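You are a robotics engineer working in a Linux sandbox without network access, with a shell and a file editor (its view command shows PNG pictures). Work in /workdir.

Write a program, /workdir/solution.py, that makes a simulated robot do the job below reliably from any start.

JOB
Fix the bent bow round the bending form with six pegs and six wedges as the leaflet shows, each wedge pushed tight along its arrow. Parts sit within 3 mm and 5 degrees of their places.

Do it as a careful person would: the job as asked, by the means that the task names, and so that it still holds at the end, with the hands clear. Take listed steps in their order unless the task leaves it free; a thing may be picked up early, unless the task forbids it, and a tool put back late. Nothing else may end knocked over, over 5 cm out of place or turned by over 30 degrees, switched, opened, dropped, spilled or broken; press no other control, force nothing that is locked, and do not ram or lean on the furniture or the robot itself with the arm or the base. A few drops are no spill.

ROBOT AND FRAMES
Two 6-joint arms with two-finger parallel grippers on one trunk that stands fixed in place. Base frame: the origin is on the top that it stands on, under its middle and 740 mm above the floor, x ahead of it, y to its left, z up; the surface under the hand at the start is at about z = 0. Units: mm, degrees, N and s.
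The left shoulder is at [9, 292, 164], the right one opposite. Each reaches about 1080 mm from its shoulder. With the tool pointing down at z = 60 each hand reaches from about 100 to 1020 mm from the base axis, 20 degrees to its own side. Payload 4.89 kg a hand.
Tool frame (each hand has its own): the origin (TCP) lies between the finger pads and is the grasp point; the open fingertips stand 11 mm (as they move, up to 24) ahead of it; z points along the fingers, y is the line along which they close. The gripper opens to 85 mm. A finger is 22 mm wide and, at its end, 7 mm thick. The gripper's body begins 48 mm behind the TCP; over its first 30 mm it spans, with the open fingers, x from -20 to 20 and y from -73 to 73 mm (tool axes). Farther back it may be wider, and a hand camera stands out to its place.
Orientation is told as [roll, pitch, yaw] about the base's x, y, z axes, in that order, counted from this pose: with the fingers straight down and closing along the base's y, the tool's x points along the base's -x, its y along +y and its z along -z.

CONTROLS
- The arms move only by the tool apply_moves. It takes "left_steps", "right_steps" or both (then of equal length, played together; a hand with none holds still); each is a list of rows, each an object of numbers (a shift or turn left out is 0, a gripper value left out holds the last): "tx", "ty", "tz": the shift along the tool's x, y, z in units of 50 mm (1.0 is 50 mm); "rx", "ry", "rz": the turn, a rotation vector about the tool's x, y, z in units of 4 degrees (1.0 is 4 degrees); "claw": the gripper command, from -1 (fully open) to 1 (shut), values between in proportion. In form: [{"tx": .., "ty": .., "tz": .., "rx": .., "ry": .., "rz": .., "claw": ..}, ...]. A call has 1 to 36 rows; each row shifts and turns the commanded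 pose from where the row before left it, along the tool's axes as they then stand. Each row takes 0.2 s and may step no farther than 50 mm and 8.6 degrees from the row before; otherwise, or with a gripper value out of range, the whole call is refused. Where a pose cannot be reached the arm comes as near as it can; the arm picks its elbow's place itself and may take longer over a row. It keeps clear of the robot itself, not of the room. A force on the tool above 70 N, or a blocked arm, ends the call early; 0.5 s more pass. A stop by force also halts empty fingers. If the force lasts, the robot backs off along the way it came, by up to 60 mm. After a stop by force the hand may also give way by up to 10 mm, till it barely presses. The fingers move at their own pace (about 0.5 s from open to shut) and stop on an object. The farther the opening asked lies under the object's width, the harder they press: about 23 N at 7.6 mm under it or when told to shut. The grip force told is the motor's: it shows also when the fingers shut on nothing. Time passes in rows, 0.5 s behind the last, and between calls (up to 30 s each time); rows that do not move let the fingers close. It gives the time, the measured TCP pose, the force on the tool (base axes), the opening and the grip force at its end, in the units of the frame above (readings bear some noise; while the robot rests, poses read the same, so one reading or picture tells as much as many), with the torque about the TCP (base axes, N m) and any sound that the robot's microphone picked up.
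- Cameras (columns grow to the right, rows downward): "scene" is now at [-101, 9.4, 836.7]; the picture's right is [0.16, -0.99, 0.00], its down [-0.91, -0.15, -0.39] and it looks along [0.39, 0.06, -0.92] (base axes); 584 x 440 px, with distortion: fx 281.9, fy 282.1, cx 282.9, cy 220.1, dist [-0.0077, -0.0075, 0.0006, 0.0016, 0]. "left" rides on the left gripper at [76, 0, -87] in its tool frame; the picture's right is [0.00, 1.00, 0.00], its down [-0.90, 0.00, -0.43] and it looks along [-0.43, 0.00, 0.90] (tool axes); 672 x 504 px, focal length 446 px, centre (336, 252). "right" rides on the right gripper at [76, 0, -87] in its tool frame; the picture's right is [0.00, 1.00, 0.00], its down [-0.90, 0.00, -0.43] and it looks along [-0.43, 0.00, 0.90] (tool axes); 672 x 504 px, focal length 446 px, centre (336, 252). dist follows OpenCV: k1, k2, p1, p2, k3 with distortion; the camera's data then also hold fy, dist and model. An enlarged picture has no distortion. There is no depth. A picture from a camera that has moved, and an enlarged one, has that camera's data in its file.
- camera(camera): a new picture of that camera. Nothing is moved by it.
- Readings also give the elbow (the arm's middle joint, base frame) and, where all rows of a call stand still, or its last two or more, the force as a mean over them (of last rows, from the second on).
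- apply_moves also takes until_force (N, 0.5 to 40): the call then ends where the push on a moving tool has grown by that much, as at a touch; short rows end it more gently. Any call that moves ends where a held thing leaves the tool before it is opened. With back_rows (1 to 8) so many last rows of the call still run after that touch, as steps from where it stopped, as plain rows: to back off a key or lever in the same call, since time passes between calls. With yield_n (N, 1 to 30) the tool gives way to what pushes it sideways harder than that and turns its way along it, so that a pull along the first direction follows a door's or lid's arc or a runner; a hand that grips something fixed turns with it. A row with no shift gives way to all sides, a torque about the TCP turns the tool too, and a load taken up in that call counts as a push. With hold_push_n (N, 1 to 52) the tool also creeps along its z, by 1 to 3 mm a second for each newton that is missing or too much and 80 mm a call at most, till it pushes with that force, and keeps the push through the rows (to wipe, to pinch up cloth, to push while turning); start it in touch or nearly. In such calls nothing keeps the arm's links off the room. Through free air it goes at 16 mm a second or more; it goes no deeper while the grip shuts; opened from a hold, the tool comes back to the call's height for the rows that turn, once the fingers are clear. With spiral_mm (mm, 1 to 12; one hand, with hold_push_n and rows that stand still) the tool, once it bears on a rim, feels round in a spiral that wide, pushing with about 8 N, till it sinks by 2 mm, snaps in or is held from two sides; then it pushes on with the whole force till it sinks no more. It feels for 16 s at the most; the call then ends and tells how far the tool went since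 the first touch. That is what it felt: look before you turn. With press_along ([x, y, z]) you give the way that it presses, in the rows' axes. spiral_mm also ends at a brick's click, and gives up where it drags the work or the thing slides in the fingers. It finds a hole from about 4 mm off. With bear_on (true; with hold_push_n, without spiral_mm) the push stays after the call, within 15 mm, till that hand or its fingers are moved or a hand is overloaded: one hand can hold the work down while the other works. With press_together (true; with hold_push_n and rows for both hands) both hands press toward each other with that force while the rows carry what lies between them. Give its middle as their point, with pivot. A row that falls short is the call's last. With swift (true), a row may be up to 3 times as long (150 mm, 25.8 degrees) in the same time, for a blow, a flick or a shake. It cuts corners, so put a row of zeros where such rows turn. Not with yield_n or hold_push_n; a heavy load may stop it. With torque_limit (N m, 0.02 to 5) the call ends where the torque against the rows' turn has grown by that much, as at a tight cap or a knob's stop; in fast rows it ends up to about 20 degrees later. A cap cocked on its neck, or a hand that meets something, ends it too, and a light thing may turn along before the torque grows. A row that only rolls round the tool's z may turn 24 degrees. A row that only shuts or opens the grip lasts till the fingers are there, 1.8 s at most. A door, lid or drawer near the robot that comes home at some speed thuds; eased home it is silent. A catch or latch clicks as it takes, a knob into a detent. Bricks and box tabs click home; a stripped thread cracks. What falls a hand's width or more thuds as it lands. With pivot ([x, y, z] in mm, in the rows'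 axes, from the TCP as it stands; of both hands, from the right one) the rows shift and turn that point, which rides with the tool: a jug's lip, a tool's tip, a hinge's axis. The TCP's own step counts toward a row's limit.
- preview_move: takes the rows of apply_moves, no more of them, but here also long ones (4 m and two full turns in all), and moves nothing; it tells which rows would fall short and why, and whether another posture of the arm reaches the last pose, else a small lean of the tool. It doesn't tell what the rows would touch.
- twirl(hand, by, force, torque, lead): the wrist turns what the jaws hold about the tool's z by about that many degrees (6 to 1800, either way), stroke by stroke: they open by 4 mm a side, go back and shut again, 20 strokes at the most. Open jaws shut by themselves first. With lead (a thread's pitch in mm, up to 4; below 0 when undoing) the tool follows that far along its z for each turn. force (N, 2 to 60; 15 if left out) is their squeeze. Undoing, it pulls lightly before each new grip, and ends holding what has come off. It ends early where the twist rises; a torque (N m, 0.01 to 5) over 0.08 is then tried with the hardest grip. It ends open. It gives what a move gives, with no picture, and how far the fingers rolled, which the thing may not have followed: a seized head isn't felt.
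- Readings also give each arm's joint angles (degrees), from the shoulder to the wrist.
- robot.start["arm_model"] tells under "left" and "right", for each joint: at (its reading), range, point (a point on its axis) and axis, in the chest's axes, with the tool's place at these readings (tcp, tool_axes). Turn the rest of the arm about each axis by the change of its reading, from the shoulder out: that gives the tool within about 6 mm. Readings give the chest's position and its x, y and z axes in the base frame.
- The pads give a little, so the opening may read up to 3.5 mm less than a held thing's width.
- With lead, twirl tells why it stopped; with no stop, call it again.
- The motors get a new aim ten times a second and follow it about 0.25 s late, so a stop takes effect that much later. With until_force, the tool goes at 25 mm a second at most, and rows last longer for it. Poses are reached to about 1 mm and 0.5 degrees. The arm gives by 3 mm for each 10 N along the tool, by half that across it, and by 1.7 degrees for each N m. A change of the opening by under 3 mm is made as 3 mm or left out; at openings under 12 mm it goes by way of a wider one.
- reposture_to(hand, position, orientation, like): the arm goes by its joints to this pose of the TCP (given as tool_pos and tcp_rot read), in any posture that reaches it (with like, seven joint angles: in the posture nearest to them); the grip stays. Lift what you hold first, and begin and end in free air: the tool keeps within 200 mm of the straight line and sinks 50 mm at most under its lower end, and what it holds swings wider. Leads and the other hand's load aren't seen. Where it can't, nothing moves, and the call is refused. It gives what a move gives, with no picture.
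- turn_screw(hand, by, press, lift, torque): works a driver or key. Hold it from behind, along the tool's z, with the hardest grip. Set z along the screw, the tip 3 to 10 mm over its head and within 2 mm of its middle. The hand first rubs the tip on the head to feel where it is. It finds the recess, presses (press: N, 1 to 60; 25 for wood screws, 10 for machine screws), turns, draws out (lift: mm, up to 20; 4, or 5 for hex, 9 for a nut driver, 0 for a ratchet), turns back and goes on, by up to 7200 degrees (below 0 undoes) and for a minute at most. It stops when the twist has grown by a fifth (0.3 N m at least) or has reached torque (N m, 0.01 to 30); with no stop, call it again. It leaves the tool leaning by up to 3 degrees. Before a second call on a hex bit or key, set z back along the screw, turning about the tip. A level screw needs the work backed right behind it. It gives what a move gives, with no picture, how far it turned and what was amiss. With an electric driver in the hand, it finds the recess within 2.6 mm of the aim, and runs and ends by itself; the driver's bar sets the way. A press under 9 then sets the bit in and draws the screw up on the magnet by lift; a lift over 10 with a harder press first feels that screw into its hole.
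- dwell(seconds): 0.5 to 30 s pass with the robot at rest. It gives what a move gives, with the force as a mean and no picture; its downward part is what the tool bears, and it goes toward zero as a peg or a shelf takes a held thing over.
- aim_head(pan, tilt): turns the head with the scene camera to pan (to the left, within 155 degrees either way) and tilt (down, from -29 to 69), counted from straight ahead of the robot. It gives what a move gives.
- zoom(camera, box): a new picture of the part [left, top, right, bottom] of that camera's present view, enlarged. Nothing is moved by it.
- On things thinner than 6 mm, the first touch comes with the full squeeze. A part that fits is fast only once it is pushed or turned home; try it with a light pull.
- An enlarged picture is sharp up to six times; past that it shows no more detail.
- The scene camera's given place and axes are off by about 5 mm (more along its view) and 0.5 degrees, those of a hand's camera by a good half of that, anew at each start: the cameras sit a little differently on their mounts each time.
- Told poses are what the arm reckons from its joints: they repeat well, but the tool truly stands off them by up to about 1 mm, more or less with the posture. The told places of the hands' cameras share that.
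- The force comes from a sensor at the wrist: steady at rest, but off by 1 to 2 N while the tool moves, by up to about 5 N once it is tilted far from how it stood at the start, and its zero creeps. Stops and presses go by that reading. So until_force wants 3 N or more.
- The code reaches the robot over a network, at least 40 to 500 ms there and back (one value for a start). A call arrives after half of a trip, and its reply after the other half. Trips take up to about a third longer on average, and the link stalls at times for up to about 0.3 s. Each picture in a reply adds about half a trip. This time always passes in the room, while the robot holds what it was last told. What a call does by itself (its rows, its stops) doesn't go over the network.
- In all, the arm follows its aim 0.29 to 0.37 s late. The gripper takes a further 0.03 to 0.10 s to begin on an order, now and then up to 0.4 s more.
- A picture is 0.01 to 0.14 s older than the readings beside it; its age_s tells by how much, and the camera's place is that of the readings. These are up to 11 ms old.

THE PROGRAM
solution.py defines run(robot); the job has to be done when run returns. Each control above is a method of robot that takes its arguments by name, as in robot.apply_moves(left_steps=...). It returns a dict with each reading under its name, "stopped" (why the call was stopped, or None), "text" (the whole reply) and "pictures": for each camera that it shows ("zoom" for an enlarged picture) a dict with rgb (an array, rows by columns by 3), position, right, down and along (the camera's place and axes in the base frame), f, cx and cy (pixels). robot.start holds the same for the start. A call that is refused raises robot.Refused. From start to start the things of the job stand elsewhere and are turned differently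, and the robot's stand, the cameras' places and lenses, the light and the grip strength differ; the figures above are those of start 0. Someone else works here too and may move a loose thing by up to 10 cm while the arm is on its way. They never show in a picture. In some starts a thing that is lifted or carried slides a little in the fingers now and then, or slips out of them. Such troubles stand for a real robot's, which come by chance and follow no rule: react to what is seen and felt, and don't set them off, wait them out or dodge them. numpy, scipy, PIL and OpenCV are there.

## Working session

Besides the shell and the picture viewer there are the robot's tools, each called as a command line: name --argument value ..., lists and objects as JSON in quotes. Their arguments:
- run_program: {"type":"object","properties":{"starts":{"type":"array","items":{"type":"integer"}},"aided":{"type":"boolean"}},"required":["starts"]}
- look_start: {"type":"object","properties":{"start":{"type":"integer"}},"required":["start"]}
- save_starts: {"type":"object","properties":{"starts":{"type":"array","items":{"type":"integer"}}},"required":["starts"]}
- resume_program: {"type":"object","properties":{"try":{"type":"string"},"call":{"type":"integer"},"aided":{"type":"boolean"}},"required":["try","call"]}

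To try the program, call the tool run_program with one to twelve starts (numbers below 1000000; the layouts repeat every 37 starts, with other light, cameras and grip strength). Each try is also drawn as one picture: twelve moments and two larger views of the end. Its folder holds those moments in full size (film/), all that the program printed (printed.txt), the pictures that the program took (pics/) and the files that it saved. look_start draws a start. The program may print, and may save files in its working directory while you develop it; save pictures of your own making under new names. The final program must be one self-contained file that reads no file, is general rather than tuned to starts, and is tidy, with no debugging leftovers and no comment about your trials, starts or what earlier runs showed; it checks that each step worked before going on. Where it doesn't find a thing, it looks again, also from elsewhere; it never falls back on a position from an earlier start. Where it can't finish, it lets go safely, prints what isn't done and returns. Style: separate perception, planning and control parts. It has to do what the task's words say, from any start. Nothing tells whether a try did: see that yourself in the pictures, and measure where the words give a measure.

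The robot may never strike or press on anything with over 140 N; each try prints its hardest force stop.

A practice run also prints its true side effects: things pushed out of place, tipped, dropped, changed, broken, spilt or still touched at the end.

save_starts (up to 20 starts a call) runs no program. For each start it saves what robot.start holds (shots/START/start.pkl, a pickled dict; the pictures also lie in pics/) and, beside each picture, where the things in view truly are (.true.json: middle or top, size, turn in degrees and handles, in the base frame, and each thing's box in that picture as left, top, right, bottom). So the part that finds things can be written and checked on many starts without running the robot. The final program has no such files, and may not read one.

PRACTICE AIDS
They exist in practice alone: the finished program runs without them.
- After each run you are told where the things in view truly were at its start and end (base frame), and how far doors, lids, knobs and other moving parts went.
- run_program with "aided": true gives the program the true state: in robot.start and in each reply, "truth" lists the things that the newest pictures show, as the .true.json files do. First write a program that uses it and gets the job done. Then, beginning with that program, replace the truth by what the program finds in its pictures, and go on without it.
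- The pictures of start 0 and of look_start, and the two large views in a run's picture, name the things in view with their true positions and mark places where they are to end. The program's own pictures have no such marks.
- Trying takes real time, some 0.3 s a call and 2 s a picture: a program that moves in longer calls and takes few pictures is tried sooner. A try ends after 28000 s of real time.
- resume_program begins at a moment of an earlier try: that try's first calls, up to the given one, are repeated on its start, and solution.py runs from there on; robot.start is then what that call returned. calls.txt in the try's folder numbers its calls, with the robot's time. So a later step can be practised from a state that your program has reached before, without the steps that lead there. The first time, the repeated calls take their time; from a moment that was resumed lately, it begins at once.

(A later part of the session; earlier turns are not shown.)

```bash
cd /workdir && cut -c1-230 runs/014_start0/log.txt | grep -n -v "identify" | sed -n 60,200p
```

```text
93:  find peg block [('BLOCK_FLAT', '(435.7,-245.6,26.0) yaw 107.8 tilt 0.0', [])]
94:   refit peg (471.7,-282.5,32.0) yaw 107.8 tilt 0.0 0.81 [([492.0, -292.0, 40.0], -72.0, 0)]
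95:   refit peg (425.1,-296.8,32.0) yaw 107.8 tilt 0.0 0.85 [([444.0, -307.0, 40.0], -72.0, 0)]
96:   refit peg (457.0,-236.3,32.0) yaw 107.8 tilt 0.0 0.82 [([477.0, -245.0, 40.0], -72.0, 0)]
97:   refit peg (410.2,-250.3,32.0) yaw 107.8 tilt 0.0 0.93 [([429.0, -260.0, 40.0], -72.0, 0)]
98:   refit peg (442.3,-189.8,32.0) yaw 107.8 tilt 0.0 0.83 [([462.0, -197.0, 40.0], -72.0, 0)]
99:   refit peg (395.7,-204.0,32.0) yaw 107.8 tilt 0.0 0.93 [([414.0, -212.0, 40.0], -72.0, 0)]
106:  find bow [('BOW_FLAT', '(331.9,435.7,-0.0) yaw -163.2 tilt 0.0', [([321.0, 430.0, 10.0], 107.0, 0)])]
107: 56 zoom survey<get_ready<attempt {'camera': 'scene', 'box': [72, 113, 268, 268]}
109:  find bow []
110: 57 zoom survey<get_ready<attempt {'camera': 'scene', 'box': [332, 193, 512, 374]}
115:  find wedge [('WEDGE_UPRIGHT', '(200.1,-361.9,-0.0) yaw -79.5 tilt 0.0', [([202.0, -363.0, 11.0], -80.0, 0)]), ('WEDGE_UPRIGHT', '(33.4,-285.2,-0.0) yaw -110.2 tilt 0.0', [([35.0, -287.0, 11.0], -110.0, 0)]), ('WEDGE_UPRIGHT', '(
116: 58 zoom survey<get_ready<attempt {'camera': 'scene', 'box': [195, 177, 370, 348]}
120:  find wedge [('WEDGE_UPRIGHT', '(163.3,-77.1,-0.0) yaw 23.3 tilt 0.0', [([164.0, -78.0, 11.0], 24.0, 0)]), ('WEDGE_UPRIGHT', '(34.1,-285.7,-0.0) yaw -107.6 tilt 0.0', [([35.0, -287.0, 11.0], -110.0, 0)]), ('WEDGE_UPRIGHT', '(292.
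121: 59 zoom survey<get_ready<attempt {'camera': 'scene', 'box': [65, 161, 256, 323]}
122:  find wedge []
123: 60 zoom survey<get_ready<attempt {'camera': 'scene', 'box': [344, 105, 493, 234]}
127:  find wedge [('WEDGE_UPRIGHT', '(580.8,-368.5,-0.0) yaw 62.7 tilt 0.0', [([583.0, -368.0, 11.0], 63.0, 0)]), ('WEDGE_UPRIGHT', '(581.2,-256.9,-0.0) yaw -154.1 tilt 0.0', [([582.0, -257.0, 11.0], -153.0, 0)]), ('WEDGE_UPRIGHT', '(
128: 61 zoom survey<get_ready<attempt {'camera': 'scene', 'box': [228, 93, 374, 216]}
130:  find wedge []
131: 62 zoom survey<get_ready<attempt {'camera': 'scene', 'box': [118, 81, 276, 199]}
132:  find wedge []
133:##### done: find the parts | call 62 real 63
134: 64 t89.7 l follow<travel<look_over rows 10 [297.6, 433.0, 230.8] [-0.2, 0.3, 3.4] F [-0.2, 0.6, 0.8] T [-0.1, -0.02, 0.01] w 0.0 
135: 65 camera look_over<look_for<fetch {'camera': 'left'}
138:  find bow [('BOW_FLAT', '(328.7,432.8,0.0) yaw -163.3 tilt 0.0', [([321.0, 430.0, 10.0], 107.0, 0)])]
139: 67 t101.5 l follow<travel<approach rows 22 [305.2, 329.4, 110.3] [0.0, -0.1, 166.7] F [-0.7, 0.9, 0.3] T [-0.12, -0.07, 0.01] w 32.1 
140:  MOVE BOW_FLAT (328.7,432.8,0.0) yaw -163.3 tilt 0.0 take (304.1,328.5,27.0) yaw 166.7 tilt 0.0 target (352.1,405.6,10.0) yaw 60.0 tilt 0.0 final False
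141: 68 camera confirm<fetch<lay_bow {'camera': 'left'}
142:   refit bow (328.8,432.6,0.0) yaw -163.5 tilt 0.0 0.93 [([321.0, 430.0, 10.0], 107.0, 0)]
143: 69 t103.2 l follow<move<pick rows 4 [303.5, 328.4, 57.5] [-0.1, 0.3, 166.7] F [-0.5, 0.9, 0.0] T [-0.12, -0.06, 0.02] w 32.1 
144: 70 t105.5 l follow<move<pick rows 8 [304.1, 328.4, 26.6] [0.1, -0.2, 166.7] F [-0.2, 1.1, 0.5] T [-0.16, -0.02, 0.0] w 32.1 
145: 71 t106.9 l set_opening<pick<fetch rows 2 [304.1, 328.4, 26.7] [0.1, -0.2, 166.7] F [-0.2, 0.8, 0.4] T [-0.19, 0.0, 0.0] w 14.9 
146: 72 t109.4 l follow<move<pick rows 9 [303.7, 328.3, 111.7] [0.3, -0.2, 166.7] F [0.0, 0.9, -2.0] T [-0.25, 0.0, -0.01] w 14.9 
147: 74 t114.0 l follow<travel<set_aside rows 19 [298.8, 498.4, 112.1] [0.3, -0.4, 30.2] F [0.1, 0.1, -1.1] T [0.07, 0.08, 0.0] w 14.9 
148: 75 t115.9 l follow<move<move_exactly rows 6 [298.9, 498.6, 53.3] [0.0, -0.1, 29.7] F [-0.6, 0.1, -1.3] T [0.06, 0.01, 0.01] w 14.9 
149: 76 t117.0 l follow<move<move_exactly rows 2 [298.7, 498.6, 52.9] [-0.2, 0.1, 29.7] F [-0.6, 0.1, -1.3] T [0.07, 0.01, 0.01] w 14.9 
150: 77 t119.4 l follow<move<put_down rows 9 [298.4, 498.5, 26.6] [-0.2, 0.1, 30.3] F [0.3, -0.1, 1.3] T [0.0, 0.14, 0.0] w 14.9 STOP stopped in row 9 (left hand): the force on the tool changed by as much as was asked; the commanded p
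151: 78 t120.8 l set_opening<release<put_down rows 2 [298.4, 498.5, 26.6] [-0.2, 0.1, 30.3] F [0.6, 0.3, 0.5] T [-0.05, 0.08, 0.01] w 32.4 
152: 79 t123.3 l follow<move<set_aside rows 9 [298.3, 498.0, 111.6] [-0.2, 0.1, 30.3] F [-0.1, 0.4, -0.4] T [-0.05, -0.01, -0.01] w 32.4 
153: 81 t125.3 l follow<travel<look_over rows 6 [317.7, 406.7, 229.5] [0.1, -0.1, -2.8] F [-0.1, 0.9, -0.1] T [-0.12, 0.0, 0.0] w 0.0 
154: 82 camera look_over<look_for<fetch {'camera': 'left'}
156:  find bow [('BOW_FLAT', '(352.1,407.0,0.0) yaw 60.7 tilt 0.0', [([358.0, 415.0, 10.0], -29.0, 0)])]
157: 84 t127.7 l follow<travel<approach rows 5 [404.6, 500.6, 111.6] [-0.2, 0.3, -29.5] F [-0.2, 0.1, 0.3] T [-0.02, -0.03, 0.01] w 32.1 
158:  MOVE BOW_FLAT (352.1,407.0,0.0) yaw 60.7 tilt 0.0 take (404.6,500.4,27.0) yaw -29.3 tilt 0.0 target (376.9,45.5,40.0) yaw -0.2 tilt 0.0 final True
159: 85 camera confirm<fetch<lay_bow {'camera': 'left'}
160:   refit bow (351.7,407.0,0.0) yaw 60.8 tilt 0.0 0.94 [([358.0, 415.0, 10.0], -29.0, 0)]
161: 86 t129.4 l follow<move<pick rows 4 [404.2, 500.7, 57.4] [0.1, -0.2, -29.0] F [-0.4, 0.9, 0.3] T [-0.12, -0.05, 0.0] w 32.1 
162: 87 t131.7 l follow<move<pick rows 8 [404.5, 500.7, 27.4] [0.1, -0.1, -29.5] F [-0.2, 0.9, 0.1] T [-0.14, -0.03, 0.01] w 32.1 
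163: 88 t133.0 l set_opening<pick<fetch rows 2 [404.5, 500.6, 27.4] [0.1, -0.1, -29.5] F [-0.5, 0.7, -0.1] T [-0.09, -0.14, 0.0] w 14.9 
164: 89 t135.5 l follow<move<pick rows 9 [404.1, 500.6, 112.7] [0.2, -0.1, -29.5] F [0.5, 0.5, -1.5] T [0.02, 0.03, -0.01] w 14.9 
165: 91 t140.1 l follow<travel<lay_bow rows 17 [485.9, 44.9, 98.3] [-0.2, 0.1, -89.8] F [0.2, 1.1, -1.3] T [-0.16, -0.05, 0.0] w 14.9 
166: 93 t147.5 r follow<travel<lay_bow rows 25 [275.8, 46.0, 230.3] [-0.2, -0.1, 0.2] F [-0.3, 0.0, -0.2] T [0.0, -0.05, 0.01] w 0.0 
167: 94 camera lay_bow<attempt<g {'camera': 'right'}
168:  load bow moved [-0.42 -0.2   0.25] [-0.11  0.48  0.06] 0.88 (378.4,45.6,81.0) yaw 0.5 tilt 0.6 [([389.0, 44.0, 81.0], -90.0, 0)]
169: 95 t149.4 l follow<move<move_exactly rows 3 [484.7, 46.4, 83.4] [0.0, -0.4, -90.3] F [0.2, 0.5, -1.1] T [-0.06, -0.08, 0.01] w 14.9 
170: 96 t150.6 l follow<move<move_exactly rows 2 [484.2, 45.4, 82.9] [0.0, -0.4, -90.3] F [-0.1, 0.7, -1.2] T [-0.09, -0.11, 0.01] w 14.9 
171: 97 t152.9 l follow<move<put_down rows 9 [484.3, 45.2, 57.6] [-0.1, -0.4, -90.3] F [0.0, 0.5, 0.2] T [-0.17, -0.06, 0.07] w 14.9 STOP stopped in row 9 (left hand): the force on the tool changed by as much as was asked; the command
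172: 98 t154.2 l set_opening<release<put_down rows 2 [484.3, 45.2, 57.5] [-0.1, -0.4, -90.3] F [-0.3, 0.3, 0.2] T [-0.05, -0.03, 0.01] w 24.3 
173: 99 t155.8 l follow<move<rise rows 4 [484.3, 45.0, 114.3] [-0.1, -0.5, -90.3] F [-0.5, 0.7, -0.2] T [-0.1, -0.05, -0.01] w 24.3 
174: 100 t156.9 l follow<move<lay_bow rows 2 [503.4, 45.8, 113.9] [-0.2, 0.0, -90.3] F [-0.5, 0.5, -0.6] T [-0.08, -0.07, 0.0] w 0.0 
175: 101 t159.8 l follow<move<lay_bow rows 11 [503.2, 44.5, 67.5] [0.3, 0.2, -90.3] F [-0.6, 0.1, 0.5] T [-0.01, -0.09, 0.0] w 0.0 
176: 102 t163.3 l follow<move<lay_bow rows 14 [471.0, 44.9, 68.5] [0.9, 0.0, -89.7] F [3.7, -0.2, -0.4] T [-0.04, -0.04, 0.0] w 0.0 STOP stopped in row 14 (left hand): the force on the tool changed by as much as was asked; the command
177: 103 t165.3 l follow<move<lay_bow rows 6 [487.1, 45.0, 134.1] [-0.1, -0.2, -90.2] F [0.0, 0.4, -0.5] T [-0.06, 0.0, -0.01] w 0.0 
178: 104 camera lay_bow<attempt<g {'camera': 'right'}
179:##### done: lay the bow | call 104 real 115
180: 106 t175.5 l follow<travel<rest rows 31 [159.1, 786.7, 344.0] [0.3, -0.3, 59.9] F [0.0, 0.0, -0.2] T [-0.01, 0.0, 0.0] w 0.0 
181: 108 t178.1 r follow<travel<approach rows 9 [409.4, -250.6, 190.8] [-0.1, 0.2, -42.2] F [-0.2, 0.3, -0.4] T [-0.05, -0.03, 0.0] w 30.0 
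182:  MOVE PEG_UPRIGHT (410.2,-250.3,32.0) yaw 107.8 tilt 0.0 take (410.2,-250.3,106.0) yaw -42.2 tilt 0.0 target (474.8,93.7,39.0) yaw 119.8 tilt 0.0 final True
183: 109 camera confirm<fetch<set_peg {'camera': 'right'}
184:   refit peg (409.0,-244.0,32.0) yaw 107.8 tilt 0.0 0.32 []
186: 111 t181.1 r follow<travel<look_over rows 10 [380.0, -265.2, 229.9] [0.1, -0.2, 25.7] F [0.5, 0.6, -0.5] T [-0.07, 0.07, -0.02] w 0.0 
187: 112 camera look_over<look_for<confirm {'camera': 'right'}
189:  find peg block [('BLOCK_FLAT', '(452.8,-251.6,0.0) yaw 107.7 tilt 0.0', [([453.0, -252.0, 13.0], -72.0, 0)])]
190:   refit peg (492.5,-291.3,6.0) yaw 107.7 tilt 0.0 0.83 [([492.0, -292.0, 40.0], -72.0, 0)]
191:   refit peg (444.4,-306.6,6.0) yaw 107.7 tilt 0.0 0.89 [([444.0, -307.0, 40.0], -72.0, 0)]
192:   refit peg (476.6,-244.0,6.0) yaw 107.7 tilt 0.0 0.0 [([477.0, -245.0, 40.0], -72.0, 0)]
193:   refit peg (429.1,-258.8,6.0) yaw 107.7 tilt 0.0 0.87 [([429.0, -260.0, 40.0], -72.0, 0)]
194:   refit peg (461.4,-196.4,6.0) yaw 107.7 tilt 0.0 0.0 [([462.0, -197.0, 40.0], -72.0, 0)]
195:   refit peg (413.8,-211.0,6.0) yaw 107.7 tilt 0.0 0.88 [([414.0, -212.0, 40.0], -72.0, 0)]
205:  find peg [('PEG_LYING', '(437.3,-205.5,26.0) yaw 16.4 tilt 0.0', [([414.0, -212.0, 40.0], -72.0, 0), ([462.0, -197.0, 40.0], -72.0, 0)]), ('PEG_LYING', '(376.2,-123.3,0.0) yaw 0.2 tilt 0.0', [])]
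206: 114 t187.1 r follow<travel<approach rows 10 [395.7, -203.5, 191.3] [0.0, 0.0, -41.8] F [-0.3, 0.0, -0.3] T [0.0, -0.06, -0.01] w 30.0 
207:  MOVE PEG_UPRIGHT (395.7,-204.0,32.0) yaw 107.8 tilt 0.0 take (395.7,-204.0,106.0) yaw -42.2 tilt 0.0 target (474.8,93.7,39.0) yaw 119.8 tilt 0.0 final True
208: 115 camera confirm<fetch<set_peg {'camera': 'right'}
209:   refit peg (393.0,-199.6,32.0) yaw 107.8 tilt 0.0 0.14 [([414.0, -212.0, 40.0], -72.0, 0)]
211: 117 t190.3 r follow<travel<look_over rows 11 [367.1, -223.4, 230.5] [-0.1, -0.2, 32.5] F [0.3, 0.3, -0.6] T [-0.03, 0.04, -0.01] w 0.0 
212: 118 camera look_over<look_for<confirm {'camera': 'right'}
214:  find peg block [('BLOCK_FLAT', '(442.1,-245.1,26.0) yaw 107.7 tilt 0.0', [([453.0, -252.0, 13.0], -72.0, 0)])]
215:   refit peg (482.7,-284.0,32.0) yaw 107.7 tilt 0.0 0.13 [([492.0, -292.0, 40.0], -72.0, 0)]
216:   refit peg (432.2,-301.7,32.0) yaw 107.7 tilt 0.0 0.45 [([444.0, -307.0, 40.0], -72.0, 0)]
217:   refit peg (465.8,-237.7,32.0) yaw 107.7 tilt 0.0 0.1 [([477.0, -245.0, 40.0], -72.0, 0)]
218:   refit peg (419.2,-253.9,32.0) yaw 107.7 tilt 0.0 0.2 [([429.0, -260.0, 40.0], -72.0, 0)]
219:   refit peg (450.7,-189.8,32.0) yaw 107.7 tilt 0.0 0.0 [([462.0, -197.0, 40.0], -72.0, 0)]
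220:   refit peg (403.8,-205.1,32.0) yaw 107.7 tilt 0.0 0.22 [([414.0, -212.0, 40.0], -72.0, 0)]
227:  find peg [('PEG_LYING', '(258.2,-123.3,0.0) yaw 0.1 tilt 0.0', [])]
228: 120 t196.4 r follow<travel<approach rows 15 [456.6, -235.8, 191.3] [-0.3, 0.1, -72.2] F [-0.8, 0.0, 0.1] T [0.0, -0.11, 0.0] w 30.0 
229:  MOVE PEG_UPRIGHT (457.0,-236.3,32.0) yaw 107.8 tilt 0.0 take (457.0,-236.3,106.0) yaw -72.2 tilt 0.0 target (474.8,93.7,39.0) yaw 119.8 tilt 0.0 final True
230: 121 camera confirm<fetch<set_peg {'camera': 'right'}
231:   refit peg (457.9,-239.1,32.0) yaw 107.8 tilt 0.0 0.0 [([477.0, -245.0, 40.0], -72.0, 0)]
233: 123 t200.6 r follow<travel<approach rows 8 [470.3, -233.7, 191.1] [0.0, -0.1, -123.8] F [-0.6, 0.1, 0.1] T [-0.03, -0.09, -0.01] w 30.0 
234:  MOVE PEG_UPRIGHT (470.2,-233.1,32.0) yaw -4.0 tilt 0.0 take (470.2,-233.1,106.0) yaw -124.0 tilt 0.0 target (474.8,93.7,39.0) yaw -0.2 tilt 0.0 final True
235: 124 camera confirm<fetch<set_peg {'camera': 'right'}
236:   refit peg (466.6,-231.7,32.0) yaw -4.0 tilt 0.0 0.03 [([477.0, -245.0, 40.0], -72.0, 0)]
238: 125 t202.4 r follow<move<pick rows 4 [480.0, -233.2, 135.7] [0.1, -0.1, -116.0] F [-0.1, 0.2, 0.1] T [-0.03, -0.01, 0.0] w 30.0 
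239: 126 t204.5 r follow<move<pick rows 7 [481.6, -234.2, 105.9] [0.1, 0.0, -116.0] F [0.1, 0.5, 0.0] T [-0.06, 0.02, 0.01] w 30.0 
240: 127 t205.8 r set_opening<pick<fetch rows 2 [481.6, -234.2, 105.8] [0.1, 0.0, -116.0] F [0.1, 0.4, 0.3] T [-0.05, 0.01, 0.0] w 0.0 
241: 128 t207.1 r set_opening<pick<fetch rows 2 [481.6, -234.2, 105.8] [0.1, 0.0, -116.0] F [0.1, 0.6, 0.2] T [-0.08, 0.01, 0.01] w 30.0 
242:##### set the left crown peg: the peg was missed | call 128 real 144
243: 129 t208.2 r follow<move<rise rows 2 [481.5, -234.1, 123.9] [0.1, 0.0, -116.0] F [-0.2, 0.5, -0.4] T [-0.08, -0.02, -0.02] w 30.0 
244: 131 t214.7 r follow<travel<approach rows 22 [471.8, -282.4, 191.4] [0.1, -0.2, 47.7] F [-0.1, 0.7, -0.5] T [-0.09, -0.01, -0.02] w 30.0 
245:  MOVE PEG_UPRIGHT (471.7,-282.5,32.0) yaw 107.8 tilt 0.0 take (471.7,-282.5,106.0) yaw 47.8 tilt 0.0 target (474.8,93.7,39.0) yaw 119.8 tilt 0.0 final True
246: 132 camera confirm<fetch<set_peg {'camera': 'right'}
247:   refit peg (473.1,-286.0,32.0) yaw 107.8 tilt 0.0 0.01 [([492.0, -292.0, 40.0], -72.0, 0)]
249: 134 t216.8 r follow<travel<look_over rows 5 [439.2, -292.8, 229.9] [-0.3, 0.1, 18.3] F [0.0, 0.1, -0.3] T [-0.01, -0.01, -0.02] w 0.0 
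250: 135 camera look_over<look_for<confirm {'camera': 'right'}
252:  find peg block [('BLOCK_FLAT', '(452.8,-251.7,0.0) yaw 107.7 tilt 0.0', [([453.0, -252.0, 13.0], -72.0, 0)])]
253:   refit peg (492.1,-291.5,6.0) yaw 107.7 tilt 0.0 0.8 [([492.0, -292.0, 40.0], -72.0, 0)]
254:   refit peg (444.3,-306.8,6.0) yaw 107.7 tilt 0.0 0.87 [([444.0, -307.0, 40.0], -72.0, 0)]
255:   refit peg (477.0,-243.7,6.0) yaw 107.7 tilt 0.0 0.8 [([477.0, -245.0, 40.0], -72.0, 0)]
256:   refit peg (429.0,-259.0,6.0) yaw 107.7 tilt 0.0 0.87 [([429.0, -260.0, 40.0], -72.0, 0)]
257:   refit peg (461.7,-195.9,6.0) yaw 107.7 tilt 0.0 0.82 [([462.0, -197.0, 40.0], -72.0, 0)]
258:   refit peg (413.8,-211.1,6.0) yaw 107.7 tilt 0.0 0.84 [([414.0, -212.0, 40.0], -72.0, 0)]
265:  find peg [('PEG_LYING', '(541.8,-34.8,-0.0) yaw 88.9 tilt 0.0', []), ('PEG_LYING', '(485.1,-123.5,0.0) yaw 0.8 tilt 0.0', []), ('PEG_LYING', '(356.4,-124.0,0.0) yaw 0.3 tilt 0.0', [])]
266: 137 t221.4 r follow<travel<approach rows 7 [480.5, -234.1, 191.5] [0.3, 0.0, -25.9] F [-0.3, -0.5, -0.4] T [0.06, -0.05, 0.0] w 30.0 
267:  MOVE PEG_UPRIGHT (480.8,-233.8,32.0) yaw 4.0 tilt 0.0 take (480.8,-233.8,106.0) yaw -26.0 tilt 0.0 target (474.8,93.7,39.0) yaw -0.2 tilt 0.0 final True
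268: 138 camera confirm<fetch<set_peg {'camera': 'right'}
269:   refit peg (481.0,-230.9,32.0) yaw 4.0 tilt 0.0 0.03 [([477.0, -245.0, 40.0], -72.0, 0)]
271: 140 t224.1 r follow<travel<look_over rows 8 [449.0, -247.4, 229.7] [0.0, -0.1, 24.0] F [0.0, 0.3, -0.5] T [-0.03, 0.01, -0.01] w 0.0 
272: 141 camera look_over<look_for<confirm {'camera': 'right'}
274:  find peg block []
281:  find peg [('PEG_LYING', '(541.8,-36.0,0.0) yaw 88.7 tilt 0.0', []), ('PEG_LYING', '(370.7,-123.2,0.0) yaw 0.2 tilt 0.0', []), ('PEG_LYING', '(485.6,-123.0,0.0) yaw -0.1 tilt 0.0', [])]
282: 143 t228.1 r follow<travel<approach rows 10 [425.3, -297.0, 191.1] [-0.2, 0.0, -42.3] F [0.0, 0.9, 0.4] T [-0.12, 0.01, 0.01] w 30.0 
283:  MOVE PEG_UPRIGHT (425.1,-296.8,32.0) yaw 107.8 tilt 0.0 take (425.1,-296.8,106.0) yaw -42.2 tilt 0.0 target (474.8,93.7,39.0) yaw 119.8 tilt 0.0 final True
284: 144 camera confirm<fetch<set_peg {'camera': 'right'}
285:   refit peg (424.0,-293.3,32.0) yaw 107.8 tilt 0.0 0.11 [([444.0, -307.0, 40.0], -72.0, 0)]
287: 146 t231.4 r follow<travel<approach rows 9 [433.5, -299.6, 191.1] [-0.2, 0.1, -101.9] F [-0.6, 0.4, -0.2] T [-0.07, -0.07, 0.0] w 30.0 
288:  MOVE PEG_UPRIGHT (433.7,-299.4,32.0) yaw -12.0 tilt 0.0 take (433.7,-299.4,106.0) yaw -102.0 tilt 0.0 target (474.8,93.7,39.0) yaw -0.2 tilt 0.0 final True
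289: 147 camera confirm<fetch<set_peg {'camera': 'right'}
290:   refit peg (429.7,-298.0,32.0) yaw -12.0 tilt 0.0 0.0 [([444.0, -307.0, 40.0], -72.0, 0)]
292: 149 t235.9 r follow<travel<look_over rows 17 [401.5, -309.6, 229.9] [0.0, -0.2, 17.9] F [0.2, 0.1, -0.8] T [0.0, 0.03, -0.01] w 0.0 
293: 150 camera look_over<look_for<confirm {'camera': 'right'}
```

```bash
cd /workdir && ls runs/014_start0 | head -80; ls runs/014_start0/film; cat runs/014_start0/printed.txt | cut -c1-200; grep "#####" runs/014_start0/log.txt
```

```text
calls.txt
film
film.png
log.txt
pics
printed.txt
solution.py
state_104.pkl
state_165.pkl
state_179.pkl
state_193.pkl
state_208.pkl
state_223.pkl
state_311.pkl
state_62.pkl
v007_leafl.jpg
v008_peg b.jpg
v009_bow.jpg
v011_wedge.jpg
v012_wedge.jpg
v014_wedge.jpg
v053_leafl.jpg
v054_leafl.jpg
v054_peg b.jpg
v055_bow.jpg
v055_peg b.jpg
v057_wedge.jpg
v058_wedge.jpg
v060_wedge.jpg
v065_bow.jpg
v068_hover.jpg
v082_bow.jpg
v085_hover.jpg
v094_load.jpg
v109_hover.jpg
v112_peg b.jpg
v112_peg.jpg
v115_hover.jpg
v118_peg b.jpg
v118_peg.jpg
v121_hover.jpg
v124_hover.jpg
v132_hover.jpg
v135_peg b.jpg
v135_peg.jpg
v138_hover.jpg
v141_peg.jpg
v144_hover.jpg
v147_hover.jpg
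v150_peg.jpg
v153_hover.jpg
v160_load.jpg
v168_hover.jpg
v175_load.jpg
v182_hover.jpg
v189_load.jpg
v196_hover.jpg
v203_load.jpg
v211_hover.jpg
v218_load.jpg
v226_hover.jpg
v229_peg.jpg
v232_hover.jpg
v235_hover.jpg
v243_hover.jpg
v251_hover.jpg
v254_hover.jpg
v257_peg b.jpg
v257_peg.jpg
v260_hover.jpg
v263_hover.jpg
v266_hover.jpg
v274_hover.jpg
v277_hover.jpg
v280_hover.jpg
v288_hover.jpg
v296_hover.jpg
v300_hover.jpg
v303_hover.jpg
v306_hover.jpg
00_0s.png
01_27s.png
02_57s.png
03_79s.png
04_102s.png
05_132s.png
06_165s.png
07_210s.png
08_267s.png
09_316s.png
10_394s.png
11_489s.png
done: find the parts
done: lay the bow
set the left crown peg: the peg was missed
done: set the left crown peg
done: set the left leg peg
done: set the left shoulder peg
done: set the right crown peg
done: set the right leg peg
set the right shoulder peg: the peg was missed
set the right shoulder peg: the peg was missed
set the right shoulder peg: the peg was missed
set the right shoulder peg: the peg was missed
set the right shoulder peg: the peg was missed
set the right shoulder peg: the peg was missed
NOT DONE: set the right shoulder peg
NOT DONE: drive the left crown wedge
NOT DONE: drive the left leg wedge
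NOT DONE: drive the left shoulder wedge
NOT DONE: drive the right crown wedge
NOT DONE: drive the right leg wedge
NOT DONE: drive the right shoulder wedge
##### done: find the parts | call 62 real 63
##### done: lay the bow | call 104 real 115
##### set the left crown peg: the peg was missed | call 128 real 144
##### done: set the left crown peg | call 165 real 179
##### done: set the left leg peg | call 179 real 194
##### done: set the left shoulder peg | call 193 real 209
##### done: set the right crown peg | call 208 real 224
##### done: set the right leg peg | call 223 real 237
##### set the right shoulder peg: the peg was missed | call 239 real 253
##### set the right shoulder peg: the peg was missed | call 247 real 258
##### set the right shoulder peg: the peg was missed | call 270 real 280
##### set the right shoulder peg: the peg was missed | call 284 real 288
##### set the right shoulder peg: the peg was missed | call 292 real 292
##### set the right shoulder peg: the peg was missed | call 310 real 307
##### NOT DONE: set the right shoulder peg | call 313 real 309
##### NOT DONE: drive the left crown wedge | call 313 real 309
##### NOT DONE: drive the left leg wedge | call 313 real 309
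##### NOT DONE: drive the left shoulder wedge | call 313 real 309
##### NOT DONE: drive the right crown wedge | call 313 real 309
##### NOT DONE: drive the right leg wedge | call 313 real 309
##### NOT DONE: drive the right shoulder wedge | call 313 real 309
```

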